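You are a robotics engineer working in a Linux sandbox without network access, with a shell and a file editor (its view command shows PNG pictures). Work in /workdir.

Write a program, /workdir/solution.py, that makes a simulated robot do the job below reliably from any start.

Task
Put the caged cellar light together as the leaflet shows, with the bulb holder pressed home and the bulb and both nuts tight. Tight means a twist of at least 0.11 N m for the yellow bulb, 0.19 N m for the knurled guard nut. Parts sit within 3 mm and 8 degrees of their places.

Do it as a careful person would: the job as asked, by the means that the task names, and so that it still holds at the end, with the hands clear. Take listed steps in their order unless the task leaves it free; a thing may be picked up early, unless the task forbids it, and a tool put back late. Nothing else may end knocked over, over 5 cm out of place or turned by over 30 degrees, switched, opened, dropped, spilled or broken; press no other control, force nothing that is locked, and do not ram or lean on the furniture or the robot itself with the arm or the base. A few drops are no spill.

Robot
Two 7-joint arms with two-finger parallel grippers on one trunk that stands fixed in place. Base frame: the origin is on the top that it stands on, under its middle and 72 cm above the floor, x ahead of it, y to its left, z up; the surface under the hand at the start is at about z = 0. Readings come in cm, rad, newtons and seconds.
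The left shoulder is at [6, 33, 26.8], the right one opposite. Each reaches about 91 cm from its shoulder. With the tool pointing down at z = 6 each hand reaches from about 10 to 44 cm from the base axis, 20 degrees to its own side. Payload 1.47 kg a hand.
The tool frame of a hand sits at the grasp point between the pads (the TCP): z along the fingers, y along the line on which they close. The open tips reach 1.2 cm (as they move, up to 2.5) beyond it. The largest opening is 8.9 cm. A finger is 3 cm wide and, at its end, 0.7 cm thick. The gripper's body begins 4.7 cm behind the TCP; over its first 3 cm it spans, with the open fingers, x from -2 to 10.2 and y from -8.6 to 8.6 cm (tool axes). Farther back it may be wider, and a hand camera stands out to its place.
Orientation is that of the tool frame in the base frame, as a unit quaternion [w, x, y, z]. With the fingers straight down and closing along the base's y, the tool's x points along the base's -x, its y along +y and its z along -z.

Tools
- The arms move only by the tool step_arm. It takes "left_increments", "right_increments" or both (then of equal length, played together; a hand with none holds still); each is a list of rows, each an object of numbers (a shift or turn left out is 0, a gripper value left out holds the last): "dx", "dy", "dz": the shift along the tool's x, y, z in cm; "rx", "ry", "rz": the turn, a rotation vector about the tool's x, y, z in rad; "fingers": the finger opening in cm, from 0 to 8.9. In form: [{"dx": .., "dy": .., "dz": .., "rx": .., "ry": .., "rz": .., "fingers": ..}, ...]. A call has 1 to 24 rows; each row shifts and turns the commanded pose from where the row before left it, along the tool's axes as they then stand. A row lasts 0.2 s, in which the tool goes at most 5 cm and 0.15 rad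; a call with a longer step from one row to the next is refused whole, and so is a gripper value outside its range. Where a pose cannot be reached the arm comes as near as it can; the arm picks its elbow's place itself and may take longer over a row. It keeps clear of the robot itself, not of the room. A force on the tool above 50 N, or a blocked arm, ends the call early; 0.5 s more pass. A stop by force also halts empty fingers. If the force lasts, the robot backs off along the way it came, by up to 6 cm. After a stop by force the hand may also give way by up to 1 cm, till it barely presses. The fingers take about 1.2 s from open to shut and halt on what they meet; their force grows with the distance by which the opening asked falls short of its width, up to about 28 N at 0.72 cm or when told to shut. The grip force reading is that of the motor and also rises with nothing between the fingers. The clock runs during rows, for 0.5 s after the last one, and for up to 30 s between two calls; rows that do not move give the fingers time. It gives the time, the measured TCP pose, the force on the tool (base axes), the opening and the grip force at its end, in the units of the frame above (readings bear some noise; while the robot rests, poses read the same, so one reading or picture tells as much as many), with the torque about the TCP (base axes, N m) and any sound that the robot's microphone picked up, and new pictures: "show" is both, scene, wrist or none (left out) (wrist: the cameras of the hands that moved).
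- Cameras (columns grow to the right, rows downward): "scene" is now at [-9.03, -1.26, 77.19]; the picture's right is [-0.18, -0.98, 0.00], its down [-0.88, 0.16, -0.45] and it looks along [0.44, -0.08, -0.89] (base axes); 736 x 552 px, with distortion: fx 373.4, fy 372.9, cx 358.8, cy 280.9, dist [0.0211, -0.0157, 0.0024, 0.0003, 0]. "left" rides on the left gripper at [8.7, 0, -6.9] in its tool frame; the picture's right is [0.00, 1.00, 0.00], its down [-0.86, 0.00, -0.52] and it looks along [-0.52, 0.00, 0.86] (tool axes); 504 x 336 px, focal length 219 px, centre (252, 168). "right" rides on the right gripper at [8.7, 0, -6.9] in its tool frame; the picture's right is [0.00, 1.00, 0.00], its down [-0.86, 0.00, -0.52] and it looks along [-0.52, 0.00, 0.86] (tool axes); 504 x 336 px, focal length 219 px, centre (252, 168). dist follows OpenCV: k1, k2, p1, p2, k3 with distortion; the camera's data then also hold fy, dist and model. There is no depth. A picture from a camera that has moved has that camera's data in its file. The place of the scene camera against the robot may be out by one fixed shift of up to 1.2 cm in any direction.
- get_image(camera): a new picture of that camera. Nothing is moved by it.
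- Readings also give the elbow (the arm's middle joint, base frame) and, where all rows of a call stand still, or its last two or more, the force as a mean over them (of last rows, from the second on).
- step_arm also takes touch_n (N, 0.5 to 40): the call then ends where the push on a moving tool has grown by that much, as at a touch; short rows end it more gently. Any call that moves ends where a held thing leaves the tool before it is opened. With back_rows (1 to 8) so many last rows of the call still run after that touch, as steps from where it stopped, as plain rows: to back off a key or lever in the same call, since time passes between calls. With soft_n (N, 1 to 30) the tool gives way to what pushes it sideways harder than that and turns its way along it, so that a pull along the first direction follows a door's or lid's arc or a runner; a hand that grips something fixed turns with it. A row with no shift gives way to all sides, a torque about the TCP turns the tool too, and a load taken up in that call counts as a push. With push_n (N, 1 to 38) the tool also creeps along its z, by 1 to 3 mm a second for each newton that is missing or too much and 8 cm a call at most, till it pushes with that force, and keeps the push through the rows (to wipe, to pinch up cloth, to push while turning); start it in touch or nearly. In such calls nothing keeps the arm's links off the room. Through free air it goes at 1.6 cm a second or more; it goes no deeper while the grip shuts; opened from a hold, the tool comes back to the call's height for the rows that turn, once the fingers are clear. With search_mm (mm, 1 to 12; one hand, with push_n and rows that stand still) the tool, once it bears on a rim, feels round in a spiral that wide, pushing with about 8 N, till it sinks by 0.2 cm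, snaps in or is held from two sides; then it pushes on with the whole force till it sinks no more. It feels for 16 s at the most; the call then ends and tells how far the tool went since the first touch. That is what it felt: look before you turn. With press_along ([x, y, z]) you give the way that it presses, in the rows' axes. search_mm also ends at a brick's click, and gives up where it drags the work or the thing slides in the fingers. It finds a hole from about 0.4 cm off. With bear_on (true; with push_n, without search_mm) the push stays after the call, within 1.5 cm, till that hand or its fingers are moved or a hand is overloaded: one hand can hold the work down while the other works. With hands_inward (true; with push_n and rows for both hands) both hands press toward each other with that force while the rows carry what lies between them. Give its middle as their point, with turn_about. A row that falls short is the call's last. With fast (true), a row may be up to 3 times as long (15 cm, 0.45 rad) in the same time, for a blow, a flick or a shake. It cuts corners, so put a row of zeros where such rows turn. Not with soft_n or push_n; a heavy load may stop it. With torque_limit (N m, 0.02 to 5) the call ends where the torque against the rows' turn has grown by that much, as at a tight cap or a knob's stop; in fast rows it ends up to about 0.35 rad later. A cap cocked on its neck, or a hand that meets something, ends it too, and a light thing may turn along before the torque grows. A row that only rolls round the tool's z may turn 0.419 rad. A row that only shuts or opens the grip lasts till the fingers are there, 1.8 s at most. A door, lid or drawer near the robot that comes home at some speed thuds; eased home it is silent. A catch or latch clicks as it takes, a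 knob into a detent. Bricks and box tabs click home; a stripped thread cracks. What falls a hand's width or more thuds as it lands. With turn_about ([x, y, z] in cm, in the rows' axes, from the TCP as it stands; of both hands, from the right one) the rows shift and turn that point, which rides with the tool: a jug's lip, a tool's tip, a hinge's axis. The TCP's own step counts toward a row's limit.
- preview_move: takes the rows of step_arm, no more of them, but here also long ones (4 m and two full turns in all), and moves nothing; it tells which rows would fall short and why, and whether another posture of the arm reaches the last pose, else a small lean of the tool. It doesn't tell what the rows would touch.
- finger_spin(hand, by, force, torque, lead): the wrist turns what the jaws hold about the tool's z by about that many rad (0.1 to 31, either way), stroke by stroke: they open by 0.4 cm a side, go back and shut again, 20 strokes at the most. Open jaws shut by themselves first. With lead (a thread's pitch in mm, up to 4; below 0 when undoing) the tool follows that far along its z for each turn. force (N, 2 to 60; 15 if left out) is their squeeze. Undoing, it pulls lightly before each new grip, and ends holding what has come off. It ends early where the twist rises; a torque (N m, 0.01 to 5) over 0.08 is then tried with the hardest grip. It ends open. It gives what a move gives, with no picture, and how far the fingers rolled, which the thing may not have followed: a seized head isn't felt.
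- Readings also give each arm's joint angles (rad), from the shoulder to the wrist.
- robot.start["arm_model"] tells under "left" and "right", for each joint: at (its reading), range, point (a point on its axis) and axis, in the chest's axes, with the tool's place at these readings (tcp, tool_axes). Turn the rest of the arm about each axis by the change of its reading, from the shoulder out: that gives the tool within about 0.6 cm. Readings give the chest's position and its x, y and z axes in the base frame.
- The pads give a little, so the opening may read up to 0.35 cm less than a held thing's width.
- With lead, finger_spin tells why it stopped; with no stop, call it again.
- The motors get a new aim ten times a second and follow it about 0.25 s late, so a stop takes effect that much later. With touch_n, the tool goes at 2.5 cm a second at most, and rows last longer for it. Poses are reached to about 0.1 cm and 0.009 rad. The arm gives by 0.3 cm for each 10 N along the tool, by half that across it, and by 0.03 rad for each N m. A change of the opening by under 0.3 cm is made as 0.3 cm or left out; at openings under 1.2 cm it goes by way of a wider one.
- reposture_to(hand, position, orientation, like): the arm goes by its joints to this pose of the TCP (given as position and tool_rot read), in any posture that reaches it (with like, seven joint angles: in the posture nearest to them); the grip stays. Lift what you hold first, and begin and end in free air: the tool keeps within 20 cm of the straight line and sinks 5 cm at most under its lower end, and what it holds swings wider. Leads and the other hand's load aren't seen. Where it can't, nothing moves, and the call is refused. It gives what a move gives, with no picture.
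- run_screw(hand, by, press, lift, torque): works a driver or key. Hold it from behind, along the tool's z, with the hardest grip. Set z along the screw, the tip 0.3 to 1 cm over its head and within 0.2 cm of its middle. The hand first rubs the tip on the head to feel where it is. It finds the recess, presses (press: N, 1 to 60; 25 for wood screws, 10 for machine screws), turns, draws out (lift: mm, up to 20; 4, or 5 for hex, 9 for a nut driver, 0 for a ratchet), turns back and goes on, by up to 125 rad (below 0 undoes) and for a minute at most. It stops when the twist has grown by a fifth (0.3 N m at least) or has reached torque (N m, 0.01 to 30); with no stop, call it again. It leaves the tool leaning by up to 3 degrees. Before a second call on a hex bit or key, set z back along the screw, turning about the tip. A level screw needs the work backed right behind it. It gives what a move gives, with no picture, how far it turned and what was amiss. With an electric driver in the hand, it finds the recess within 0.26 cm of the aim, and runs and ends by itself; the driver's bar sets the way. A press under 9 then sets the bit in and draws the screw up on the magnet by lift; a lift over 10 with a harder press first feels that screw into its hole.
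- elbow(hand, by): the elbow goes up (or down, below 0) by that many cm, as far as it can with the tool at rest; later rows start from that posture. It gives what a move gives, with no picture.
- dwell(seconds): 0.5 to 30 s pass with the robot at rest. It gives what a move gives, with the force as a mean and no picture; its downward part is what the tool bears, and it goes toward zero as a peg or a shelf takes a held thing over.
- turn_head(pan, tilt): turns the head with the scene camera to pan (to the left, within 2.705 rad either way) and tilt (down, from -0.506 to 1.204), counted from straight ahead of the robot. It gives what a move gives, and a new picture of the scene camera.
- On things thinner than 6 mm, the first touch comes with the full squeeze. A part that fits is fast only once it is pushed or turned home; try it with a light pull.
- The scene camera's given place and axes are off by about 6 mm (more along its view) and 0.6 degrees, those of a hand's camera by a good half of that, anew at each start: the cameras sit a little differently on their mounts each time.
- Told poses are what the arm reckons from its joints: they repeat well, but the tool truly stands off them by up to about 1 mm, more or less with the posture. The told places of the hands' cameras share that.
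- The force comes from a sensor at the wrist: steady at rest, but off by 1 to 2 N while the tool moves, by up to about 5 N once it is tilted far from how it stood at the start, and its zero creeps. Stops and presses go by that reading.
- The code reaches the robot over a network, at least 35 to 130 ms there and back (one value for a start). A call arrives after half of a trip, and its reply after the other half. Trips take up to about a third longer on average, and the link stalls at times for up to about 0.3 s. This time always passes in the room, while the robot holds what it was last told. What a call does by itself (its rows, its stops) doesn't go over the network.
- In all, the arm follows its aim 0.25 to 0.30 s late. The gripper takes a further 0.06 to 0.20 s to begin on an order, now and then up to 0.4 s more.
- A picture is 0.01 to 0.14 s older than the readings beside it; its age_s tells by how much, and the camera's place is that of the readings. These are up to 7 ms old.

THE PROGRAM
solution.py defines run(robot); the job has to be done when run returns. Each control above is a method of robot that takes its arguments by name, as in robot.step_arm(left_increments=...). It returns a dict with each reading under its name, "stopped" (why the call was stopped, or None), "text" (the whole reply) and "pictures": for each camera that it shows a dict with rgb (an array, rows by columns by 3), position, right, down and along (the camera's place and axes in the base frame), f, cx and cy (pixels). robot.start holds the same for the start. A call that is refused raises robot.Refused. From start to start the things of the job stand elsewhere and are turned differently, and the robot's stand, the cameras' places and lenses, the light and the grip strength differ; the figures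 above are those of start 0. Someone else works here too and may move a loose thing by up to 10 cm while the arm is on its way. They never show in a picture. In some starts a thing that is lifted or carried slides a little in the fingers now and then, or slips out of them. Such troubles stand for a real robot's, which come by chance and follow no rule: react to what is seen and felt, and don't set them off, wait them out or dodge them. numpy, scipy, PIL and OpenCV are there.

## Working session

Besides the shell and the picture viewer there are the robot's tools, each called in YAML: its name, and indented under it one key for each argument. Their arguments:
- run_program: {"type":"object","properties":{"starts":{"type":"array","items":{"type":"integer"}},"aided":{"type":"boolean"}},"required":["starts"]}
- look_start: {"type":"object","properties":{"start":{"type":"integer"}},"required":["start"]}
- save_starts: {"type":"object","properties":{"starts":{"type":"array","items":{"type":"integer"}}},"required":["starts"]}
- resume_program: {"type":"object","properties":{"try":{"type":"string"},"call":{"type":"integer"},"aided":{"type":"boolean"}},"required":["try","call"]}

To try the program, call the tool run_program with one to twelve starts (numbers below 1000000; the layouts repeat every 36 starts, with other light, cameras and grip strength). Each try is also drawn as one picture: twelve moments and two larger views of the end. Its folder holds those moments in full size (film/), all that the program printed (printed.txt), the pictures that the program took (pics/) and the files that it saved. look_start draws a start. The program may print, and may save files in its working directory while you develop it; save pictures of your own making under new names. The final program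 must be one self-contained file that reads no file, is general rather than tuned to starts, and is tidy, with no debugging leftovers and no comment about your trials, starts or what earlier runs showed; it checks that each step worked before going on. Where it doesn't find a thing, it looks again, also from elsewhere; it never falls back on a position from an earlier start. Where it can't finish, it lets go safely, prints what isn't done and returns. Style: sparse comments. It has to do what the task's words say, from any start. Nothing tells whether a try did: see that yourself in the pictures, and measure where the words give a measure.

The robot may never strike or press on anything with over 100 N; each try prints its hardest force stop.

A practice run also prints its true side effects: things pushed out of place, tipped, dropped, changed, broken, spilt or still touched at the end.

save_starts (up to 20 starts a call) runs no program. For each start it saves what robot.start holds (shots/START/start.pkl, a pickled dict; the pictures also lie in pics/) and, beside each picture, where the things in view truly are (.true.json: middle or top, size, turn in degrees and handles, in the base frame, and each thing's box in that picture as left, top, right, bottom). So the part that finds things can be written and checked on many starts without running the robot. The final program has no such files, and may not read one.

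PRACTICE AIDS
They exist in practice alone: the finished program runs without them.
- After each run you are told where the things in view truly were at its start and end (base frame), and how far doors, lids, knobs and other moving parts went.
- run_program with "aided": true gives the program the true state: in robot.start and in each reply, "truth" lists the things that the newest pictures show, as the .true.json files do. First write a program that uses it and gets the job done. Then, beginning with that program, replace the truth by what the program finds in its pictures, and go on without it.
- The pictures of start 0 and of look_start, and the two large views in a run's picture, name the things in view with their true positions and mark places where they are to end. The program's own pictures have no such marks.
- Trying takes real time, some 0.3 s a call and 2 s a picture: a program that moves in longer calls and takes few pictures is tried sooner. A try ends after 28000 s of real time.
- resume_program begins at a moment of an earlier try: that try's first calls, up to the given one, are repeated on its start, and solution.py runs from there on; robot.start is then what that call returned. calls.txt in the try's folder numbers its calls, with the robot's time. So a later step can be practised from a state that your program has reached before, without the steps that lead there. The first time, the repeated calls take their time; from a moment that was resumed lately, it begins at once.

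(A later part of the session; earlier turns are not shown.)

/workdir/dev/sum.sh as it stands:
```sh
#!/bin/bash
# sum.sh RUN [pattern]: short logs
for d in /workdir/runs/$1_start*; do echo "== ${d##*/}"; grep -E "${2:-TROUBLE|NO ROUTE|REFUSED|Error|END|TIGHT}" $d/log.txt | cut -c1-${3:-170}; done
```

run_program:
  starts: [4,5,9,12,14,15,17,21,22,23,24,25]

```text
start 4: the program ran to its end; ended at 1402 s after 836 calls; force stops 0; side effects: none; picture: runs/046_start4/film.png
truly, at the start (base frame, cm): copper collar middle [19.5, -42.2, 1.5], turned -12.0 degrees; globe gasket middle [26.2, 3.8, 2.3], turned -90.0 degrees; glass globe middle [16.8, 6.3, 5.6], turned -16.0 degrees; wire guard middle [37.7, 0.8, 7.7], turned 76.0 degrees; porcelain bulb holder middle [36.2, -36.0, 4.2], turned -90.0 degrees; yellow bulb middle [31.7, -47.1, 3.0], turned -55.0 degrees; knurled guard nut middle [18.2, -48.7, 0.8], turned 142.0 degrees; knurled guard nut middle [20.2, -18.9, 1.1], turned -152.0 degrees; light base middle [31.8, -21.0, 3.9], turned -90.0 degrees; light parts board middle [31.2, -21.0, 1.6], turned -90.0 degrees; cellar light leaflet middle [54.9, -31.2, 13.3], turned -87.0 degrees; projector lamp middle [34.8, 21.3, 4.6], turned -90.0 degrees; barrel holder middle [44.0, 21.3, 4.0], turned -90.0 degrees; knurled hood nut middle [26.5, 20.0, 1.8], turned -90.0 degrees; projector parts board middle [36.0, 25.8, 1.4], turned -90.0 degrees; knurled hood nut middle [26.5, 25.6, 1.8], turned -90.0 degrees
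truly, at the end (base frame, cm): copper collar middle [31.4, -21.1, 7.1], turned -3.0 degrees; globe gasket middle [31.3, -21.2, 4.4], turned 24.0 degrees; glass globe middle [31.3, -21.1, 10.3], turned -80.0 degrees; wire guard middle [31.3, -21.1, 11.8], turned 87.0 degrees; porcelain bulb holder middle [31.3, -21.1, 6.5], turned -93.0 degrees; yellow bulb middle [31.3, -21.1, 10.5], turned 121.0 degrees; knurled guard nut middle [31.7, -13.9, 6.4], turned 61.0 degrees; knurled guard nut middle [31.0, -28.3, 6.4], turned 147.0 degrees; lamp hood middle [42.5, 75.5, 5.0], turned -90.0 degrees; projector base middle [29.3, 51.7, 5.9], turned -90.0 degrees; projector leaflet middle [63.4, 49.0, 13.3], turned -90.0 degrees
calls 836 cpu 143 troubles 1

start 5: the program ran to its end; ended at 210 s after 85 calls; force stops 0; side effects: none; picture: runs/046_start5/film.png
truly, at the start (base frame, cm): copper collar middle [20.3, -37.1, 1.7], turned 114.0 degrees; globe gasket middle [26.2, 13.8, 2.3], turned -90.0 degrees; glass globe middle [22.6, 3.2, 6.8], turned -17.0 degrees; wire guard middle [38.6, 12.2, 7.7], turned 78.0 degrees; porcelain bulb holder middle [36.2, -26.0, 4.2], turned -90.0 degrees; yellow bulb middle [14.6, -2.4, 1.8], turned 63.0 degrees; knurled guard nut middle [42.2, -26.6, 1.1], turned -50.0 degrees; knurled guard nut middle [19.0, -19.5, 0.8], turned -139.0 degrees; light base middle [31.8, -11.0, 3.9], turned -90.0 degrees; cellar light leaflet middle [58.8, -13.4, 13.3], turned -96.0 degrees; light parts board middle [31.2, -11.0, 1.6], turned -90.0 degrees
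truly, at the end (base frame, cm): copper collar middle [20.3, -37.1, 1.7], turned 114.0 degrees; globe gasket middle [26.2, 13.8, 2.3], turned -90.0 degrees; glass globe middle [22.6, 3.2, 6.8], turned -17.0 degrees; wire guard middle [38.6, 12.2, 7.7], turned 78.0 degrees; porcelain bulb holder middle [38.4, -14.5, 3.3], turned 61.0 degrees; yellow bulb middle [14.6, -2.4, 1.8], turned 63.0 degrees; knurled guard nut middle [42.2, -26.6, 1.1], turned -50.0 degrees; knurled guard nut middle [19.0, -19.5, 0.8], turned -139.0 degrees; light base middle [31.8, -11.0, 3.9], turned -90.0 degrees; light parts board middle [31.2, -11.0, 1.6], turned -90.0 degrees; cellar light leaflet middle [58.8, -13.4, 13.3], turned -96.0 degrees; lamp hood middle [42.5, 85.5, 5.0], turned -90.0 degrees; projector base middle [29.3, 61.7, 5.9], turned -90.0 degrees; projector leaflet middle [63.4, 59.0, 13.3], turned -90.0 degrees; barrel holder middle [44.0, 31.3, 4.0], turned -90.0 degrees; projector lamp middle [34.8, 31.3, 4.6], turned -90.0 degrees
EXC ~^^^^^^
  File "solution.py", line 2223, in g
    if s.failures>=LIMIT: raise Abort('too many failures')
                          ^^^^^^^^^^^^^^^^^^^^^^^^^^^^^^^^
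<run_path>.Abort: too many failures

calls 85 cpu 99 troubles 3

start 9: the program ran to its end; ended at 1497 s after 853 calls; force stops 0; side effects: none; picture: runs/046_start9/film.png
truly, at the start (base frame, cm): copper collar middle [45.9, -28.6, 0.8], turned -105.0 degrees; globe gasket middle [26.2, 13.8, 2.3], turned -90.0 degrees; glass globe middle [22.2, 4.2, 6.8], turned -28.0 degrees; wire guard middle [18.0, -16.5, 7.2], turned 90.0 degrees; porcelain bulb holder middle [36.2, -26.0, 4.2], turned -90.0 degrees; yellow bulb middle [28.2, -37.1, 3.0], turned 168.0 degrees; knurled guard nut middle [30.0, -42.3, 0.8], turned 14.0 degrees; knurled guard nut middle [19.6, -38.1, 1.2], turned -96.0 degrees; light base middle [31.8, -11.0, 3.9], turned -90.0 degrees; light parts board middle [31.2, -11.0, 1.6], turned -90.0 degrees; cellar light leaflet middle [62.4, -16.7, 13.3], turned -93.0 degrees
truly, at the end (base frame, cm): copper collar middle [31.3, -10.4, 7.1], turned -78.0 degrees; globe gasket middle [31.2, -10.5, 4.4], turned -149.0 degrees; glass globe middle [31.2, -10.4, 10.3], turned -34.0 degrees; wire guard middle [31.2, -10.4, 11.8], turned 86.0 degrees; porcelain bulb holder middle [31.2, -10.4, 6.5], turned -94.0 degrees; yellow bulb middle [31.2, -10.4, 10.5], turned 86.0 degrees; knurled guard nut middle [31.7, -3.3, 6.4], turned 12.0 degrees; knurled guard nut middle [30.8, -17.6, 6.4], turned 175.0 degrees; projector base middle [29.3, 61.7, 5.9], turned -90.0 degrees; projector leaflet middle [63.4, 59.0, 13.3], turned -90.0 degrees
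calls 853 cpu 152 troubles 0

start 12: the program ran to its end; ended at 1516 s after 860 calls; force stops 0; side effects: none; picture: runs/046_start12/film.png
truly, at the start (base frame, cm): copper collar middle [12.3, -23.6, 0.8], turned -171.0 degrees; globe gasket middle [21.2, 18.8, 2.3], turned -90.0 degrees; glass globe middle [12.4, 0.0, 5.6], turned 160.0 degrees; wire guard middle [38.3, 11.6, 7.5], turned 149.0 degrees; porcelain bulb holder middle [31.2, -21.0, 4.2], turned -90.0 degrees; yellow bulb middle [41.0, -31.0, 1.8], turned 6.0 degrees; knurled guard nut middle [39.9, -12.2, 0.8], turned 78.0 degrees; knurled guard nut middle [31.3, -37.2, 1.2], turned 180.0 degrees; cellar light leaflet middle [57.8, -3.1, 13.3], turned -90.0 degrees; light base middle [26.8, -6.0, 3.9], turned -90.0 degrees; light parts board middle [26.2, -6.0, 1.6], turned -90.0 degrees
truly, at the end (base frame, cm): copper collar middle [26.1, -5.9, 7.1], turned 141.0 degrees; globe gasket middle [26.1, -5.9, 4.4], turned -46.0 degrees; glass globe middle [26.1, -5.9, 10.3], turned 157.0 degrees; wire guard middle [26.1, -5.8, 11.8], turned 87.0 degrees; porcelain bulb holder middle [26.1, -5.8, 6.5], turned -92.0 degrees; yellow bulb middle [26.1, -5.8, 10.5], turned -173.0 degrees; knurled guard nut middle [26.4, 1.3, 6.4], turned 43.0 degrees; knurled guard nut middle [25.8, -13.1, 6.4], turned 145.0 degrees; projector leaflet middle [58.3, 64.0, 13.3], turned -90.0 degrees; projector base middle [24.3, 66.8, 5.9], turned -90.0 degrees; lamp hood middle [37.5, 90.5, 5.0], turned -90.0 degrees; lens barrel middle [39.7, 44.7, 3.6], turned -90.0 degrees; slide carrier middle [32.0, 44.3, 3.3], turned 0.0 degrees; fan wheel middle [26.5, 45.3, 2.2], turned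 -90.0 degrees
calls 860 cpu 148 troubles 0

start 14: the program ran to its end; ended at 1404 s after 829 calls; force stops 0; side effects: none; picture: runs/046_start14/film.png
truly, at the start (base frame, cm): copper collar middle [11.6, 7.8, 0.8], turned -47.0 degrees; globe gasket middle [21.2, 18.8, 2.3], turned -90.0 degrees; glass globe middle [12.7, -14.6, 5.6], turned -34.0 degrees; wire guard middle [35.6, 16.2, 7.7], turned 37.0 degrees; porcelain bulb holder middle [31.2, -21.0, 4.2], turned -90.0 degrees; yellow bulb middle [34.8, -35.2, 2.8], turned 5.0 degrees; knurled guard nut middle [22.5, -22.8, 2.0], turned -14.0 degrees; knurled guard nut middle [13.8, -0.5, 0.8], turned -39.0 degrees; cellar light leaflet middle [58.3, -4.3, 13.3], turned -90.0 degrees; light base middle [26.8, -6.0, 3.9], turned -90.0 degrees; light parts board middle [26.2, -6.0, 1.6], turned -90.0 degrees
truly, at the end (base frame, cm): copper collar middle [26.6, -6.9, 7.1], turned -139.0 degrees; globe gasket middle [26.5, -6.8, 4.4], turned -97.0 degrees; glass globe middle [26.5, -6.8, 10.3], turned -7.0 degrees; wire guard middle [26.5, -6.8, 11.8], turned 87.0 degrees; porcelain bulb holder middle [26.6, -6.8, 6.5], turned -93.0 degrees; yellow bulb middle [26.6, -6.8, 10.5], turned 164.0 degrees; knurled guard nut middle [26.2, -14.0, 6.4], turned -51.0 degrees; knurled guard nut middle [26.9, 0.4, 6.4], turned 174.0 degrees; projector leaflet middle [58.3, 64.0, 13.3], turned -90.0 degrees; projector base middle [24.3, 66.8, 5.9], turned -90.0 degrees; lens barrel middle [39.7, 44.7, 3.6], turned -90.0 degrees; slide carrier middle [32.0, 44.3, 3.3], turned 0.0 degrees; fan wheel middle [26.5, 45.3, 2.2], turned -90.0 degrees
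calls 829 cpu 142 troubles 0

start 15: the program ran to its end; ended at 565 s after 314 calls; force stops 0; side effects: none; picture: runs/046_start15/film.png
truly, at the start (base frame, cm): copper collar middle [26.2, -30.0, 2.0], turned 139.0 degrees; globe gasket middle [26.2, 13.8, 2.3], turned -90.0 degrees; glass globe middle [12.1, -11.7, 3.1], turned -80.0 degrees; wire guard middle [45.4, 2.6, 7.1], turned 94.0 degrees; porcelain bulb holder middle [36.2, -26.0, 4.2], turned -90.0 degrees; yellow bulb middle [42.4, -38.8, 2.5], turned 7.0 degrees; knurled guard nut middle [17.2, -31.7, 0.8], turned -123.0 degrees; knurled guard nut middle [44.1, -13.2, 0.8], turned -32.0 degrees; light base middle [31.8, -11.0, 3.9], turned -90.0 degrees; light parts board middle [31.2, -11.0, 1.6], turned -90.0 degrees; cellar light leaflet middle [60.9, -15.8, 13.3], turned -91.0 degrees; barrel holder middle [44.0, 31.3, 4.0], turned -90.0 degrees; projector lamp middle [34.8, 31.3, 4.6], turned -90.0 degrees
truly, at the end (base frame, cm): copper collar middle [31.3, -11.2, 7.1], turned 152.0 degrees; globe gasket middle [31.2, -11.1, 4.5], turned -76.0 degrees; glass globe middle [12.1, -11.7, 3.1], turned -80.0 degrees; wire guard middle [45.4, 2.6, 7.1], turned 94.0 degrees; porcelain bulb holder middle [31.3, -11.1, 6.5], turned -93.0 degrees; yellow bulb middle [31.3, -11.1, 10.5], turned 4.0 degrees; knurled guard nut middle [17.2, -31.7, 0.8], turned -123.0 degrees; knurled guard nut middle [44.1, -13.2, 0.8], turned -32.0 degrees; light base middle [31.9, -11.2, 3.9], turned -93.0 degrees; light parts board middle [31.2, -11.0, 1.6], turned -90.0 degrees; lamp hood middle [42.5, 85.5, 5.0], turned -90.0 degrees; projector base middle [29.3, 61.7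, 5.9], turned -90.0 degrees; projector leaflet middle [63.4, 59.0, 13.3], turned -90.0 degrees
EXC ~^^^^^^
  File "solution.py", line 2223, in g
    if s.failures>=LIMIT: raise Abort('too many failures')
                          ^^^^^^^^^^^^^^^^^^^^^^^^^^^^^^^^
<run_path>.Abort: too many failures

calls 314 cpu 139 troubles 3

start 17: the program ran to its end; ended at 1497 s after 864 calls; force stops 0; side effects: none; picture: runs/046_start17/film.png
truly, at the start (base frame, cm): copper collar middle [34.6, 6.3, 2.0], turned 144.0 degrees; globe gasket middle [26.2, 13.8, 2.3], turned -90.0 degrees; glass globe middle [12.3, 1.1, 3.1], turned 81.0 degrees; wire guard middle [40.3, 18.3, 7.4], turned 175.0 degrees; porcelain bulb holder middle [36.2, -26.0, 4.2], turned -90.0 degrees; yellow bulb middle [22.3, -8.6, 2.9], turned -29.0 degrees; knurled guard nut middle [25.9, -22.6, 2.0], turned 43.0 degrees; cellar light leaflet middle [56.7, -15.2, 13.3], turned -79.0 degrees; light base middle [31.8, -11.0, 3.9], turned -90.0 degrees; light parts board middle [31.2, -11.0, 1.6], turned -90.0 degrees; barrel holder middle [44.0, 31.3, 4.0], turned -90.0 degrees; projector lamp middle [34.8, 31.3, 4.6], turned -90.0 degrees; knurled hood nut middle [26.5, 30.0, 1.8], turned -90.0 degrees
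truly, at the end (base frame, cm): copper collar middle [31.2, -10.9, 7.1], turned 126.0 degrees; globe gasket middle [31.1, -10.9, 4.4], turned -85.0 degrees; glass globe middle [31.2, -10.9, 10.3], turned 56.0 degrees; wire guard middle [31.2, -10.9, 11.8], turned 86.0 degrees; porcelain bulb holder middle [31.2, -10.9, 6.5], turned -93.0 degrees; yellow bulb middle [31.2, -10.9, 10.5], turned -3.0 degrees; knurled guard nut middle [31.5, -3.7, 6.4], turned 167.0 degrees; knurled guard nut middle [30.9, -18.1, 6.4], turned 1.0 degrees; lamp hood middle [42.5, 85.5, 5.0], turned -90.0 degrees; projector base middle [29.3, 61.7, 5.9], turned -90.0 degrees; projector leaflet middle [63.4, 59.0, 13.3], turned -90.0 degrees
calls 864 cpu 171 troubles 0

start 21: the program ran to its end; ended at 933 s after 444 calls; force stops 0; side effects: cl gasket on the floor; picture: runs/046_start21/film.png
truly, at the start (base frame, cm): copper collar middle [43.6, -23.5, 0.8], turned 114.0 degrees; globe gasket middle [26.2, 13.8, 2.3], turned -90.0 degrees; glass globe middle [16.4, -1.9, 5.6], turned 15.0 degrees; wire guard middle [36.0, 9.0, 7.7], turned -90.0 degrees; porcelain bulb holder middle [36.2, -26.0, 4.2], turned -90.0 degrees; yellow bulb middle [43.1, -37.7, 1.7], turned 40.0 degrees; knurled guard nut middle [22.6, -42.7, 0.8], turned -17.0 degrees; knurled guard nut middle [37.4, -40.5, 2.0], turned 155.0 degrees; light base middle [31.8, -11.0, 3.9], turned -90.0 degrees; light parts board middle [31.2, -11.0, 1.6], turned -90.0 degrees; cellar light leaflet middle [59.5, -6.8, 13.3], turned -90.0 degrees
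truly, at the end (base frame, cm): copper collar middle [31.2, -10.8, 7.1], turned 36.0 degrees; glass globe middle [16.4, -1.9, 5.6], turned 15.0 degrees; wire guard middle [36.0, 9.0, 7.7], turned -90.0 degrees; porcelain bulb holder middle [31.1, -10.8, 6.5], turned -93.0 degrees; yellow bulb middle [31.2, -10.8, 10.5], turned -70.0 degrees; knurled guard nut middle [22.6, -42.7, 0.8], turned -17.0 degrees; knurled guard nut middle [37.4, -40.5, 2.0], turned 155.0 degrees; light base middle [31.7, -10.9, 3.9], turned -93.0 degrees; light parts board middle [31.2, -11.0, 1.6], turned -90.0 degrees; cellar light leaflet middle [59.5, -6.8, 13.3], turned -90.0 degrees; lamp hood middle [42.5, 85.5, 5.0], turned -90.0 degrees; knurled hood nut middle [26.5, 30.0, 1.8], turned -90.0 degrees; projector lamp middle [34.8, 31.3, 4.6], turned -90.0 degrees; projector base middle [29.3, 61.7, 5.9], turned -90.0 degrees; brass-framed lens middle [29.5, 82.3, 3.7], turned -90.0 degrees; steel-framed lens middle [29.5, 85.4, 3.7], turned -90.0 degrees
EXC ~^^^^^^
  File "solution.py", line 2223, in g
    if s.failures>=LIMIT: raise Abort('too many failures')
                          ^^^^^^^^^^^^^^^^^^^^^^^^^^^^^^^^
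<run_path>.Abort: too many failures

calls 444 cpu 206 troubles 3

start 22: the program ran to its end; ended at 1843 s after 1078 calls; force stops 0; side effects: none; picture: runs/046_start22/film.png
truly, at the start (base frame, cm): copper collar middle [39.4, -28.2, 0.8], turned 90.0 degrees; globe gasket middle [21.2, 18.8, 2.3], turned -90.0 degrees; glass globe middle [8.0, 7.8, 3.1], turned -75.0 degrees; wire guard middle [37.7, 18.2, 7.6], turned -165.0 degrees; porcelain bulb holder middle [31.2, -21.0, 4.2], turned -90.0 degrees; yellow bulb middle [12.4, -7.0, 1.8], turned 101.0 degrees; knurled guard nut middle [34.2, -38.0, 0.8], turned -21.0 degrees; knurled guard nut middle [11.4, -18.2, 0.8], turned 26.0 degrees; light base middle [26.8, -6.0, 3.9], turned -90.0 degrees; light parts board middle [26.2, -6.0, 1.6], turned -90.0 degrees; cellar light leaflet middle [57.8, -5.6, 13.3], turned -88.0 degrees
truly, at the end (base frame, cm): copper collar middle [26.3, -6.1, 7.1], turned 178.0 degrees; globe gasket middle [26.3, -6.2, 4.4], turned -30.0 degrees; glass globe middle [26.3, -6.2, 10.3], turned -156.0 degrees; wire guard middle [26.3, -6.1, 11.8], turned 87.0 degrees; porcelain bulb holder middle [26.3, -6.1, 6.5], turned -93.0 degrees; yellow bulb middle [26.3, -6.1, 10.5], turned -117.0 degrees; knurled guard nut middle [26.0, -13.3, 6.4], turned 65.0 degrees; knurled guard nut middle [26.7, 1.0, 6.4], turned 10.0 degrees; projector leaflet middle [58.3, 64.0, 13.3], turned -90.0 degrees; projector base middle [24.3, 66.8, 5.9], turned -90.0 degrees; lamp hood middle [37.5, 90.5, 5.0], turned -90.0 degrees; lens barrel middle [39.7, 44.7, 3.6], turned -90.0 degrees; slide carrier middle [32.0, 44.3, 3.3], turned 0.0 degrees; fan wheel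 middle [26.5, 45.3, 2.2], turned -90.0 degrees
calls 1078 cpu 238 troubles 5

start 23: the program ran to its end; ended at 1514 s after 872 calls; force stops 0; side effects: none; picture: runs/046_start23/film.png
truly, at the start (base frame, cm): copper collar middle [36.8, -41.6, 1.8], turned 159.0 degrees; globe gasket middle [26.2, 13.8, 2.3], turned -90.0 degrees; glass globe middle [11.7, 0.7, 3.2], turned -70.0 degrees; wire guard middle [36.0, 9.0, 7.7], turned -90.0 degrees; porcelain bulb holder middle [36.2, -26.0, 4.2], turned -90.0 degrees; yellow bulb middle [12.3, -17.6, 1.8], turned 109.0 degrees; knurled guard nut middle [43.6, -25.7, 0.8], turned 36.0 degrees; knurled guard nut middle [42.3, -12.7, 1.0], turned -74.0 degrees; cellar light leaflet middle [62.4, -14.9, 13.3], turned -92.0 degrees; light base middle [31.8, -11.0, 3.9], turned -90.0 degrees; light parts board middle [31.2, -11.0, 1.6], turned -90.0 degrees; barrel holder middle [44.0, 31.3, 4.0], turned -90.0 degrees
truly, at the end (base frame, cm): copper collar middle [31.6, -10.9, 7.1], turned -161.0 degrees; globe gasket middle [31.6, -10.9, 4.4], turned -90.0 degrees; glass globe middle [31.7, -10.9, 10.3], turned -13.0 degrees; wire guard middle [31.6, -10.9, 11.8], turned -94.0 degrees; porcelain bulb holder middle [31.6, -10.8, 6.5], turned -93.0 degrees; yellow bulb middle [31.6, -10.8, 10.5], turned -82.0 degrees; knurled guard nut middle [31.2, -18.1, 6.4], turned -152.0 degrees; knurled guard nut middle [32.0, -3.7, 6.4], turned 18.0 degrees; lamp hood middle [42.5, 85.5, 5.0], turned -90.0 degrees; projector base middle [29.3, 61.7, 5.9], turned -90.0 degrees; projector leaflet middle [63.4, 59.0, 13.3], turned -90.0 degrees
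calls 872 cpu 156 troubles 1

start 24: the program ran to its end; ended at 1545 s after 936 calls; force stops 0; side effects: none; picture: runs/046_start24/film.png
truly, at the start (base frame, cm): copper collar middle [17.7, -7.5, 2.0], turned 86.0 degrees; globe gasket middle [21.2, 18.8, 2.3], turned -90.0 degrees; glass globe middle [21.2, 9.0, 6.8], turned -90.0 degrees; wire guard middle [37.8, 17.6, 7.5], turned 176.0 degrees; porcelain bulb holder middle [31.2, -21.0, 4.2], turned -90.0 degrees; yellow bulb middle [35.7, -13.9, 3.0], turned 93.0 degrees; knurled guard nut middle [39.2, -1.3, 0.8], turned 75.0 degrees; knurled guard nut middle [11.6, -3.7, 0.8], turned -60.0 degrees; cellar light leaflet middle [57.0, -10.0, 13.3], turned -89.0 degrees; light base middle [26.8, -6.0, 3.9], turned -90.0 degrees; light parts board middle [26.2, -6.0, 1.6], turned -90.0 degrees; projector lamp middle [29.8, 36.3, 4.6], turned -90.0 degrees
truly, at the end (base frame, cm): copper collar middle [26.3, -6.5, 7.1], turned 140.0 degrees; globe gasket middle [26.3, -6.6, 4.4], turned -34.0 degrees; glass globe middle [26.4, -6.6, 10.3], turned -110.0 degrees; wire guard middle [26.3, -6.5, 11.8], turned 86.0 degrees; porcelain bulb holder middle [26.3, -6.5, 6.5], turned -93.0 degrees; yellow bulb middle [26.3, -6.5, 10.5], turned 14.0 degrees; knurled guard nut middle [25.9, -13.7, 6.4], turned -10.0 degrees; knurled guard nut middle [26.7, 0.6, 6.4], turned 114.0 degrees; projector leaflet middle [58.3, 64.0, 13.3], turned -90.0 degrees; lamp hood middle [37.5, 90.5, 5.0], turned -90.0 degrees; lens barrel middle [39.7, 44.7, 3.6], turned -90.0 degrees; slide carrier middle [32.0, 44.3, 3.3], turned 0.0 degrees; fan wheel middle [26.5, 45.3, 2.2], turned -90.0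 degrees
calls 936 cpu 160 troubles 0

start 25: the program ran to its end; ended at 1444 s after 871 calls; force stops 0; side effects: none; picture: runs/046_start25/film.png
truly, at the start (base frame, cm): copper collar middle [43.2, -14.1, 1.4], turned -126.0 degrees; globe gasket middle [26.2, 13.8, 2.3], turned -90.0 degrees; glass globe middle [13.3, -4.2, 3.1], turned 88.0 degrees; wire guard middle [43.8, 13.4, 7.4], turned -172.0 degrees; porcelain bulb holder middle [36.2, -26.0, 4.2], turned -90.0 degrees; yellow bulb middle [42.7, -4.9, 2.3], turned 60.0 degrees; knurled guard nut middle [32.5, -43.7, 0.8], turned 103.0 degrees; knurled guard nut middle [20.2, -14.3, 1.1], turned 175.0 degrees; light base middle [31.8, -11.0, 3.9], turned -90.0 degrees; light parts board middle [31.2, -11.0, 1.6], turned -90.0 degrees; cellar light leaflet middle [60.3, -20.5, 13.3], turned -91.0 degrees
truly, at the end (base frame, cm): copper collar middle [30.9, -10.9, 7.1], turned -154.0 degrees; globe gasket middle [30.9, -11.0, 4.4], turned -102.0 degrees; glass globe middle [30.9, -11.0, 10.3], turned -148.0 degrees; wire guard middle [30.8, -10.9, 11.8], turned 87.0 degrees; porcelain bulb holder middle [30.9, -11.0, 6.5], turned -92.0 degrees; yellow bulb middle [30.9, -11.0, 10.5], turned -97.0 degrees; knurled guard nut middle [31.2, -3.8, 6.4], turned -149.0 degrees; knurled guard nut middle [30.6, -18.2, 6.4], turned 152.0 degrees; lamp hood middle [42.5, 85.5, 5.0], turned -90.0 degrees; projector base middle [29.3, 61.8, 5.9], turned -90.0 degrees; projector leaflet middle [63.3, 59.0, 13.3], turned -90.0 degrees
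calls 871 cpu 170 troubles 1
```

```bash
cd /workdir; dev/sum.sh 046 "TROUBLE|REFUSED|PREVIEW|NO ROUTE" 170
```

```text
== 046_start12
== 046_start14
== 046_start15
  #287 reposture_to REFUSED it found no way there; nothing moved {'hand': 'right', 'position': [2.92, -9.02, 19.53], 'orientation': [-0.03, 0.91, 0.06, 0.41], 'like': [1.
TROUBLE reposture_to was refused: it found no way there; nothing moved
PREVIEW right hand would fall short: row 12 (row 12: the arm would meet the robot's body; short by 0.4 cm and 0.017 rad; no clear posture reaches the last pose from here;
  #301 reposture_to REFUSED it found no way there; nothing moved {'hand': 'right', 'position': [2.9, -9.03, 19.6], 'orientation': [-0.03, 0.91, 0.06, 0.41], 'like': [1.96
TROUBLE reposture_to was refused: it found no way there; nothing moved
PREVIEW right hand would fall short: row 12 (row 12: the arm would meet the robot's body; short by 0.9 cm and 0.017 rad; no clear posture reaches the last pose from here;
  #313 reposture_to REFUSED it found no way there; nothing moved {'hand': 'right', 'position': [2.88, -9.03, 19.58], 'orientation': [-0.03, 0.91, 0.06, 0.41], 'like': [1.
TROUBLE reposture_to was refused: it found no way there; nothing moved
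PREVIEW right hand would fall short: row 12 (row 12: the arm would meet the robot's body; short by 0.7 cm and 0.017 rad; no clear posture reaches the last pose from here;
== 046_start17
== 046_start21
NO ROUTE left True [-2.2   0.23  1.54  1.58 -0.23  1.54 -0.8 ] [ 0.88  0.65  1.03  1.93 -1.53  2.15  0.91]
NO ROUTE left False [-2.2   0.23  1.54  1.58 -0.23  1.54 -0.8 ] [ 0.88  0.65  1.03  1.93 -1.53  2.15  0.91]
NO ROUTE right True [-2.18  0.22  1.51  1.58 -0.22  1.55  0.18] [ 2.07 -0.9  -1.02  2.12 -0.61  1.67  0.27]
NO ROUTE right False [-2.18  0.22  1.51  1.58 -0.22  1.55  0.18] [ 2.07 -0.9  -1.02  2.12 -0.61  1.67  0.27]
TROUBLE the gasket has left the hand
TROUBLE the gasket is not to be found
TROUBLE the gasket is not to be found
== 046_start22
NO ROUTE right True [ 0.14 -0.01 -0.28  2.41  0.39  1.05  0.66] [ 0.58 -0.24 -0.13  2.68  2.5  -0.36  1.01]
NO ROUTE right True [ 0.14 -0.01 -0.28  2.41  0.39  1.05  0.66] [ 0.39 -0.11  0.23  2.63  2.38 -0.49  1.62]
  #224 reposture_to REFUSED it found no way there; nothing moved {'hand': 'right', 'position': [29.64, -34.24, 40.93], 'orientation': [-0.48, -0.06, -0.42, 0.77], 'like':
TROUBLE reposture_to was refused: it found no way there; nothing moved
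PREVIEW every row is in reach
NO ROUTE left True [ 1.28 -0.36  0.16  2.48  0.07  1.24  0.  ] [ 0.85 -0.82  0.92  2.9  -2.6  -0.36 -1.82]
  #281 reposture_to REFUSED it found no way there; nothing moved {'hand': 'left', 'position': [13.83, 4.05, 17.04], 'orientation': [0.41, 0.86, 0.21, 0.22], 'like': [0.69
TROUBLE reposture_to was refused: it found no way there; nothing moved
PREVIEW left hand would fall short: row 11, 12 (row 11: joint 4 at its end (1 is at the shoulder); short by 1.1 cm and 0.052 rad; no clear posture reaches the last pose f
  #309 reposture_to REFUSED it found no way there; nothing moved {'hand': 'right', 'position': [10.68, 9.37, 23.1], 'orientation': [0.33, 0.72, -0.61, -0.02], 'like': [1.
TROUBLE reposture_to was refused: it found no way there; nothing moved
PREVIEW every row is in reach
TROUBLE the guard has left the hand
NO ROUTE right True [ 1.93 -0.21  0.22  2.85 -0.47  1.13 -2.45] [-2.2   0.25  1.55  1.58 -0.25  1.55 -2.45]
NO ROUTE right False [ 1.93 -0.21  0.22  2.85 -0.47  1.13 -2.45] [-2.2   0.25  1.55  1.58 -0.25  1.55 -2.45]
TROUBLE the left nut is not on its seat
== 046_start23
  #274 reposture_to REFUSED it found no way there; nothing moved {'hand': 'left', 'position': [13.45, 15.44, 22.42], 'orientation': [-0.25, 0.71, 0.66, 0.07], 'like': [1.
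TROUBLE reposture_to was refused: it found no way there; nothing moved
PREVIEW every row is in reach
== 046_start24
NO ROUTE right True [ 1.01 -0.04 -0.01  2.4   0.13  1.21  0.23] [ 0.63 -0.55  0.31  2.84 -2.63 -0.44 -0.53]
NO ROUTE right True [ 1.01 -0.04 -0.01  2.4   0.13  1.21  0.23] [ 1.39 -0.35  0.28  2.78  2.59 -0.51  1.42]
== 046_start25
TROUBLE the left nut is not on its seat
== 046_start4
NO ROUTE right True [-1.32 -0.18 -0.06  2.43  0.65  1.57  2.56] [ 0.45 -0.36 -0.77  2.64  2.64 -0.5  -1.77]
  #133 reposture_to REFUSED it found no way there; nothing moved {'hand': 'right', 'position': [30.85, -45.91, 11.07], 'orientation': [-0.05, 0.79, -0.59, 0.14], 'like': 
TROUBLE reposture_to was refused: it found no way there; nothing moved
PREVIEW every row is in reach
== 046_start5
TROUBLE the bulb holder has left the hand
TROUBLE no hand can take the bulb holder as it lies
TROUBLE no hand can take the bulb holder as it lies
== 046_start9
```

```bash
cd /workdir; cut -c1-220 runs/046_start5/log.txt | sed -n '1,200p' | grep -v "^  File\|^    " | tail -100
```

```text
ENV 2 {'OPENBLAS_NUM_THREADS': '1', 'OMP_NUM_THREADS': '1'} 2
  #1 t5 repost r   [ 38.47 -68.88  37.58] F [0.  0.  0.2] Tz 0.000 w 8.87 
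  #2 t7 repost l   [30.62  8.69 24.66] F [ 0.4 -0.2 -0.2] Tz 0.010 w 8.87 
  #4 t9 repost l   [30.61 10.42 20.19] F [-0.7  0.  -0.9] Tz 0.090 w 8.87 
  #6 t10 repost l   [30.56  5.38 23.23] F [-0.2  0.1 -0.3] Tz 0.020 w 8.87 
  #7 t12 repost l   [25.93 -9.04 21.79] F [ 0.3 -0.3 -0.2] Tz -0.020 w 8.87 
  #9 t17 repost l   [32.84 -8.38 22.64] F [ 0.3 -0.3  0.1] Tz -0.010 w 8.87 
  #11 t20 repost l   [55.18 27.25 41.1 ] F [-0.3 -0.2  0.1] Tz 0.000 w 8.87 
  #12 t23 repost l   [38.38 68.95 37.54] F [-0.1 -0.1  0.2] Tz 0.000 w 8.87 
  #13 t27 repost r   [ 32.39 -34.23  26.67] F [ 0.3 -0.3  0.2] Tz 0.010 w 8.87 
  #15 t28 repost r   [ 32.3  -29.38  22.44] F [-0.2  0.2  0.3] Tz 0.030 w 8.87 
  #17 t30 repost r   [ 30.   -13.15  22.73] F [-0.1 -0.2  0.2] Tz 0.000 w 8.87 
  #19 t32 repost r   [ 32.82 -13.62  22.66] F [ 0.  -0.1  0.5] Tz 0.000 w 8.87 
search bulb holder (26, 37) [ 36.23 -26.06   3.25] tilt 0.5 yaw 0.0 0.53
search collar (26, 37) [ 20.56 -37.14   0.88] tilt 21.3 yaw 0.2 0.53
search bulb (26, 37) [18.5  -1.42  1.28] tilt 81.4 yaw -165.0 0.52
search gasket (26, 37) [26.14 13.87  2.02] tilt 0.9 yaw -0.0 0.56
search globe (26, 37) [22.54  3.22  1.33] tilt 0.6 yaw 0.0 0.36
search guard (26, 37) [38.52 12.23  1.37] tilt 1.0 yaw -12.4 0.35
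search left nut (26, 37) [ 18.92 -19.56   0.02] tilt 1.5 yaw -0.0 0.61
search right nut (26, 37) [ 41.53 -26.7    0.69] tilt 59.7 yaw 33.1 0.47
FOUND 
BOARD [ 31.17 -11.05  -0.01] tilt 0.0 yaw 0.0 base [ 31.18 -11.02   0.01] tilt 0.0 yaw 0.0 leaflet True [array([-0.25, -0.22, -0.38,  0.12, -0.16,  0.06]), array([ 0.11,  0.24,  0.35, -0.11,  0.29, -0.35])]
SNAP explored call 20
  #21 t64 repost r   [ 35.79 -28.44  20.45] F [ 0.2 -0.4  0. ] Tz 0.000 w 8.87 
  #23 t70 repost r   [ 37.01 -26.78  20.01] F [ 0.  -0.2  0.2] Tz 0.000 w 8.87 
  #24 t71 repost r   [ 37.04 -26.78  15.05] F [ 0.2 -0.3  0.5] Tz 0.010 w 8.87 
  #26 t74 repost r   [ 37.03 -26.77  17.64] F [ 0.2 -0.2 -0.1] Tz 0.000 w 8.87 
  #27 t78 repost r   [ 37.31 -26.07  17.55] F [ 0.4 -0.3  0.2] Tz 0.000 w 8.87 
  #28 t79 repost r   [ 37.31 -26.08  15.  ] F [ 0.1 -0.1  0.3] Tz 0.010 w 8.87 
search bulb holder 2 [ 36.2  -26.03   3.26] tilt 1.0 yaw 0.0 0.63
LOCATED bulb holder [ 36.21 -26.04   3.2 ] tilt 0.0 yaw 0.0 like 0.60 o001 cpu 44
PLAN bulb holder right cost 0.7 gap 0.0 tilts 0 0 final cpu 45
  #30 t83 repost r   [ 37.31 -26.09  17.52] F [ 0.3  0.2 -0.2] Tz 0.000 w 8.87 
  #31 t84 step_a r 1  [ 37.31 -26.11  17.53] F [ 0.2 -0.2 -0.2] Tz 0.000 w 5.2 
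  #32 t86 repost r   [ 37.26 -26.09  20.11] F [ 0.4  0.  -0.1] Tz 0.000 w 5.2 
  #33 t87 repost r   [ 36.18 -26.05  20.21] F [ 0.4 -0.3  0.2] Tz 0.000 w 5.2 
  #34 t88 repost r   [ 36.22 -26.04  12.74] F [ 0.2 -0.3  0.3] Tz 0.000 w 5.2 
  #36 t90 step_a r 8 {'touch_n': 6} [ 36.16 -26.03   7.88] F [ 0.1 -0.1  0. ] Tz 0.010 w 5.2 
  #37 t92 step_a r 5 {'touch_n': 5} [ 36.22 -26.04   6.73] F [ 0.5 -0.2  0. ] Tz 0.000 w 5.2 
STAYS bulb holder 0.5 True 0.21 
  #39 t94 step_a r 1  [ 36.21 -26.03   6.73] F [ 0.3 -0.1  0.3] Tz 0.000 w 3.52 
  #40 t96 step_a r 5 {'touch_n': 12} [ 36.15 -26.04   8.73] F [ 0.  -0.4 -0.9] Tz 0.000 w 3.52 
  #41 t97 step_a r 5  [ 36.21 -26.08  12.73] F [ 0.1 -0.6 -0.7] Tz 0.000 w 3.52 
  #42 t99 repost r   [ 36.15 -26.06  22.73] F [ 0.1 -0.2  0. ] Tz 0.000 w 0.0 STOP stopped (right hand): the held thing left the tool heard: thud
TROUBLE the bulb holder has left the hand
  #43 t103 repost r   [ 34.22 -22.7   20.58] F [ 0.3 -0.7  0.4] Tz 0.000 w 0.0 
  #45 t107 repost r   [ 39.12 -23.6   20.55] F [-0.1  0.   0. ] Tz 0.000 w 0.0 
search bulb holder 13 [ 39.66 -14.83   3.5 ] tilt 86.5 yaw 61.6 0.28
  #47 t113 repost r   [ 38.32 -69.04  37.57] F [0.3 0.1 0.2] Tz 0.000 w 0.0 
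  #48 t117 repost l   [48.19 34.13 34.91] F [-0.1  0.1  0.2] Tz 0.010 w 8.87 
  #49 t120 repost l   [30.44  8.64 24.7 ] F [0.2 0.1 0.1] Tz -0.010 w 8.87 
  #51 t123 repost l   [25.33  5.2  23.99] F [-0.3  0.5 -0.4] Tz 0.080 w 8.87 
  #53 t125 repost l   [26.77 -7.4  21.83] F [0.3 0.1 0.4] Tz -0.040 w 8.87 
  #55 t131 repost l   [32.69 -8.46 22.61] F [ 0.1  0.3 -0.3] Tz 0.000 w 8.87 
  #57 t133 repost l   [55.17 27.13 32.49] F [-0.1  0.3 -0.2] Tz 0.010 w 8.87 
  #58 t136 repost l   [38.37 68.96 37.63] F [-0.3 -0.1  0.1] Tz 0.000 w 8.87 
  #59 t140 repost r   [ 32.31 -34.33  26.65] F [ 0.  -0.2  0.2] Tz 0.000 w 0.0 
  #61 t142 repost r   [ 32.22 -29.47  22.42] F [-0.2  0.   0.1] Tz 0.030 w 0.0 
  #63 t144 repost r   [ 29.88 -13.19  22.7 ] F [0.7 0.  0.3] Tz 0.010 w 0.0 
  #65 t146 repost r   [ 32.69 -13.67  22.59] F [ 0.3 -0.2  0.2] Tz 0.010 w 0.0 
search bulb holder (26, 37) [ 39.23 -14.75   3.45] tilt 98.0 yaw 80.5 0.49
FOUND 
  #67 t175 repost r   [ 37.08 -16.65  19.5 ] F [ 0.  -0.1  0.2] Tz 0.000 w 0.0 
  #69 t180 repost r   [ 39.99 -17.33  21.19] F [ 0.7 -0.2  0.2] Tz 0.020 w 0.0 
  #70 t181 repost r   [ 39.92 -17.33  13.6 ] F [ 0.3 -0.6  0.1] Tz 0.010 w 0.0 
  #72 t184 repost r   [ 39.92 -17.31  21.19] F [ 0.4 -0.4  0.3] Tz 0.010 w 0.0 
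  #73 t188 repost r   [ 35.2  -13.37  21.18] F [ 0.3 -0.6  0. ] Tz 0.010 w 0.0 
  #74 t189 repost r   [ 35.2  -13.39  13.69] F [ 0.3 -0.2 -0.2] Tz -0.010 w 0.0 
search bulb holder 2 [ 39.28 -14.81   3.4 ] tilt 98.5 yaw 79.3 0.59
LOCATED bulb holder [ 39.28 -14.81   3.4 ] tilt 98.4 yaw 79.3 like 0.54 o002 cpu 88
TROUBLE no hand can take the bulb holder as it lies
  #76 t196 repost r   [ 35.22 -13.41  21.26] F [ 0.3 -0.3 -0.3] Tz -0.010 w 0.0 
  #77 t197 repost r   [ 37.15 -12.43  19.43] F [ 0.  -0.8 -0.2] Tz 0.000 w 0.0 
  #79 t201 repost r   [ 35.28 -13.42  21.13] F [ 0.3 -0.4  0.2] Tz 0.000 w 0.0 
  #80 t202 repost r   [ 35.28 -13.43  13.55] F [ 0.2 -0.4  0.2] Tz 0.010 w 0.0 
  #82 t206 repost r   [ 35.22 -13.47  21.02] F [ 0.5 -0.3 -0.1] Tz -0.010 w 0.0 
  #83 t208 repost r   [ 40.04 -11.77  21.08] F [-0.3  0.1  0.3] Tz 0.010 w 0.0 
  #84 t210 repost r   [ 40.07 -11.76  13.64] F [0.1 0.1 0.3] Tz 0.000 w 0.0 
search bulb holder 2 [ 39.2  -14.84   3.41] tilt 98.9 yaw 79.7 0.57
LOCATED bulb holder [ 39.2  -14.85   3.41] tilt 98.9 yaw 79.7 like 0.55 o003 cpu 98
TROUBLE no hand can take the bulb holder as it lies
Traceback (most recent call last):
<run_path>.Abort: too many failures

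END cpu 99
```

```bash
cd /workdir; grep -n "SNAP bulb call" runs/046_start21/log.txt; awk '/SNAP bulb call/{f=1} f' runs/046_start21/log.txt | cut -c1-230 | head -90
```

```text
197:SNAP bulb call 193
SNAP bulb call 193
  #194 t358 repost r   [ 38.4  -68.98  37.59] F [-0.2 -0.5  1. ] Tz 0.020 w 5.8 
  #195 t361 repost l   [46.1  34.62 37.87] F [-0.3 -0.3 -0.4] Tz -0.020 w 8.88 
  #196 t363 repost l   [28.54 12.98 18.46] F [ 0.2 -0.3 -0.4] Tz 0.000 w 8.88 
  #198 t365 repost l   [28.34 15.79 24.07] F [ 0.   0.4 -0.1] Tz 0.000 w 8.88 
  #199 t366 repost l   [28.35 17.46 18.39] F [-0.6  0.5 -0.3] Tz 0.040 w 8.88 
  #200 t367 repost l   [28.27 17.43 13.36] F [-0.9  0.3  0.2] Tz 0.040 w 8.88 
  #202 t368 repost l   [28.25 17.43 18.39] F [-0.3  0.5 -0.3] Tz 0.020 w 8.88 
  #203 t370 repost l   [25.34 15.16 23.14] F [-0.5 -0.4 -0.3] Tz -0.030 w 8.88 
  #204 t372 repost l   [24.17 10.24 18.38] F [ 0.2 -0.2 -0.8] Tz 0.020 w 8.88 
  #205 t373 repost l   [24.15 10.27 13.38] F [ 0.4 -0.2 -0.8] Tz 0.040 w 8.88 
search gasket 2 [26.25 13.72  1.97] tilt 0.2 yaw -0.0 0.64
LOCATED gasket [26.26 13.72  2.  ] tilt 0.0 yaw -0.0 like 0.64 o014 cpu 59
HANDOVER taker left cost 3.6 tilt 8 gap 1.64 bearing -168 cpu 61
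  #207 t377 repost l   [24.13 10.27 18.44] F [ 0.8 -0.5 -0.5] Tz 0.060 w 8.88 
  #208 t380 repost l   [45.72 29.5  37.58] F [ 0.2 -0.1 -0.4] Tz 0.010 w 8.88 
  #209 t383 repost l   [38.41 68.94 37.54] F [ 0.1 -0.7 -0.5] Tz 0.000 w 8.88 
  #210 t385 step_a r 1  [ 38.39 -68.99  37.57] F [0.1 0.  0.3] Tz 0.020 w 2.92 
  #211 t387 repost r   [ 54.46 -22.82  26.56] F [0.  0.1 0.3] Tz 0.020 w 2.92 
  #212 t390 repost r   [23.8  12.37 20.64] F [-0.1  0.1  0.8] Tz 0.020 w 2.92 
  #213 t391 repost r   [23.91 12.36 10.68] F [0.1 0.1 0.6] Tz 0.020 w 2.92 
  #215 t394 step_a r 9 {'touch_n': 6} [23.87 12.35  5.73] F [-0.5 -0.1  0.5] Tz 0.030 w 2.92 
  #216 t396 step_a r 5 {'touch_n': 5} [23.82 12.34  4.52] F [-0.2  0.4  0.9] Tz 0.030 w 2.92 
STAYS gasket 0.5 True 0.38 
  #218 t397 step_a r 1  [23.82 12.33  4.54] F [-0.2  0.2  1.3] Tz 0.030 w 1.2 
  #219 t399 step_a r 5 {'touch_n': 12} [23.88 12.33  6.52] F [0.  0.5 0.2] Tz 0.020 w 1.2 
  #220 t400 step_a r 5  [23.83 12.32 10.49] F [-0.5  0.   0.3] Tz 0.020 w 1.2 
  #221 t402 repost r   [23.82 12.38 20.58] F [-0.2 -0.2  0.9] Tz 0.020 w 1.2 
  #222 t405 repost r   [ 34.39 -12.21  29.04] F [-0.1  0.1  0.6] Tz 0.030 w 1.2 
SIGHT gasket rel [ 0.49 -0.03 22.64] tilt 8.2 yaw 119.8 grip [-0.11 -2.71  2.47] 0.1 like [0.42] base [ 31.23 -10.88   0.02] -2.7 [0.47] o015
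  #224 t407 step_a l 1  [38.41 68.94 37.53] F [ 0.2 -0.4 -0.4] Tz 0.000 w 1.96 
NO ROUTE left True [-2.2   0.23  1.54  1.58 -0.23  1.54 -0.8 ] [ 0.88  0.65  1.03  1.93 -1.53  2.15  0.91]
NO ROUTE left False [-2.2   0.23  1.54  1.58 -0.23  1.54 -0.8 ] [ 0.88  0.65  1.03  1.93 -1.53  2.15  0.91]
  #225 t418 repost r   [ 38.3  -68.95  37.58] F [-0.4 -0.1  0.2] Tz 0.020 w 1.2 
  #226 t421 repost l   [50.98 29.02 40.94] F [ 0.3 -0.2 -0.9] Tz 0.030 w 1.96 
  #227 t424 repost l   [ 23.3  -12.62  24.24] F [ 1.5  1.7 -1.3] Tz -0.190 w 1.96 
NO ROUTE right True [-2.18  0.22  1.51  1.58 -0.22  1.55  0.18] [ 2.07 -0.9  -1.02  2.12 -0.61  1.67  0.27]
NO ROUTE right False [-2.18  0.22  1.51  1.58 -0.22  1.55  0.18] [ 2.07 -0.9  -1.02  2.12 -0.61  1.67  0.27]
  #228 t433 step_a r 16 {'touch_n': 8} [ 40.11 -64.87  44.33] F [-0.3  0.1  0.4] Tz 0.030 w 0.0 STOP stopped in row 16 (right hand): the held thing left the tool heard: thud
TROUBLE the gasket has left the hand
  #229 t435 repost l   [51.21 28.74 40.91] F [ 0.1  0.  -0.5] Tz 0.000 w 1.96  heard: thud
  #230 t438 repost l   [38.37 68.95 37.54] F [-0.1 -0.7 -0.6] Tz -0.010 w 1.96 
  #231 t442 repost r   [ 38.16 -63.02  20.59] F [-0.3  0.7  0.7] Tz 0.010 w 0.0 
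  #233 t444 repost r   [ 41.43 -66.8   20.62] F [-0.3 -0.1  0.4] Tz 0.020 w 0.0 
search gasket 13 [ 46.76 -70.1    1.33] tilt 30.2 yaw -0.1 0.04
  #235 t448 repost r   [ 38.41 -68.98  37.62] F [0.2 0.1 0. ] Tz 0.020 w 0.0 
  #236 t455 repost l   [48.3  34.19 34.79] F [ 0.  -0.4 -0.9] Tz 0.000 w 1.96 
  #237 t458 repost l   [30.54  8.64 24.76] F [-0.1 -0.3 -0.5] Tz 0.000 w 1.96 
  #239 t465 repost l   [23.99  2.71 24.65] F [-0.1 -0.4 -0.6] Tz -0.010 w 1.96 
  #241 t468 repost l   [34.2  -6.14 21.82] F [-0.4  0.  -0.3] Tz -0.010 w 1.96 
  #243 t471 repost l   [32.82 -8.44 22.61] F [ 0.  -1.  -0.8] Tz -0.010 w 1.96 
  #245 t474 repost l   [55.17 27.21 40.73] F [-0.3 -0.2 -0.8] Tz -0.010 w 1.96 
  #246 t476 repost l   [38.31 68.94 37.5 ] F [ 0.1 -0.3 -0.9] Tz -0.010 w 1.96 
  #247 t480 repost r   [ 32.47 -34.28  26.72] F [0.  0.2 0.4] Tz 0.030 w 0.0 
  #249 t481 repost r   [ 32.3  -29.48  22.44] F [-0.4  0.2  1.3] Tz 0.070 w 0.0 
  #251 t485 repost r   [ 26.13 -15.4   30.69] F [-0.3  0.   0.4] Tz 0.000 w 0.0 
  #253 t488 repost r   [ 33.62 -13.02  22.64] F [-0.5  0.1  0.6] Tz 0.000 w 0.0 
search gasket (26, 37) [ 38.61 -43.36   1.56] tilt 32.1 yaw -60.0 0.07
FOUND 
    gasket None 
    globe [16.44 -1.93  0.08] tilt 0.2 yaw -0.0 
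    guard [36.05  8.96  1.29] tilt 0.5 yaw -0.1 
    left nut [ 22.65 -42.82   0.08] tilt 1.5 yaw -0.0 
    right nut [ 37.55 -40.64   1.3 ] tilt 3.3 yaw 0.0 cpu 93
  #255 t499 repost r   [ 38.33 -68.95  37.59] F [-0.3 -0.1  0.7] Tz 0.020 w 0.0 
  #256 t505 repost l   [49.54 31.64 41.19] F [ 0.2 -0.2 -0.9] Tz 0.000 w 1.96 
  #257 t508 repost l   [30.55  5.21 24.63] F [ 0.3 -0.3 -1. ] Tz 0.000 w 1.96 
  #259 t515 repost l   [20.17  5.85 24.69] F [ 0.2 -0.3 -0.6] Tz 0.000 w 1.96 
  #261 t521 repost l   [ 25.87 -13.06  21.86] F [ 0.6 -0.7 -1. ] Tz 0.040 w 1.96 
  #263 t524 repost l   [32.06 -1.8  19.99] F [-0.3  0.8 -0.3] Tz 0.040 w 1.96 
  #265 t527 repost l   [52.66 26.12 37.36] F [ 0.  -0.6 -0.6] Tz 0.000 w 1.96 
  #266 t529 repost l   [51.28 48.6  34.15] F [ 0.1 -0.5 -0.8] Tz -0.010 w 1.96 
  #267 t531 repost l   [38.37 68.95 37.58] F [ 0.3 -0.5 -0.6] Tz -0.010 w 1.96 
  #268 t534 repost r   [ 35.42 -36.    26.69] F [-0.7  0.3  0.6] Tz 0.030 w 0.0 
  #270 t536 repost r   [ 28.66 -22.72  22.44] F [-0.7  0.2  1.7] Tz 0.110 w 0.0 
  #272 t538 repost r   [ 32.29 -16.75  21.92] F [-0.4  0.   0.2] Tz -0.030 w 0.0 
  #274 t540 repost r   [ 33.63 -12.99  22.62] F [-0.1 -0.2  0.1] Tz 0.000 w 0.0 
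search gasket (28, 39) [ 41.88 -47.88   1.86] tilt 39.6 yaw 89.7 0.09
FOUND 
    gasket None 
    globe [16.44 -1.93  0.08] tilt 0.2 yaw -0.0 
    guard [36.05  8.96  1.29] tilt 0.5 yaw -0.1 
    left nut [ 22.65 -42.82   0.08] tilt 1.5 yaw -0.0 
    right nut [ 37.55 -40.64   1.3 ] tilt 3.3 yaw 0.0 cpu 106
  #276 t549 repost r   [ 38.3  -68.98  37.65] F [-0.4  0.2  0.4] Tz 0.020 w 0.0 
  #277 t554 repost l   [51.18 31.05 40.83] F [ 0.  -0.4 -0.6] Tz -0.010 w 1.96 
  #278 t556 repost l   [32.75  2.49 24.69] F [-0.1 -0.5 -0.8] Tz 0.010 w 1.96 
  #280 t560 repost l   [15.41  4.18 24.61] F [ 0.2 -0.4 -0.6] Tz 0.000 w 1.96 
  #282 t564 repost l   [ 27.96 -13.86  26.21] F [ 0.3 -0.5 -1.2] Tz 0.010 w 1.96 
  #284 t566 repost l   [ 28.44 -10.06  22.62] F [ 0.3 -0.7 -0.9] Tz 0.010 w 1.96 
```

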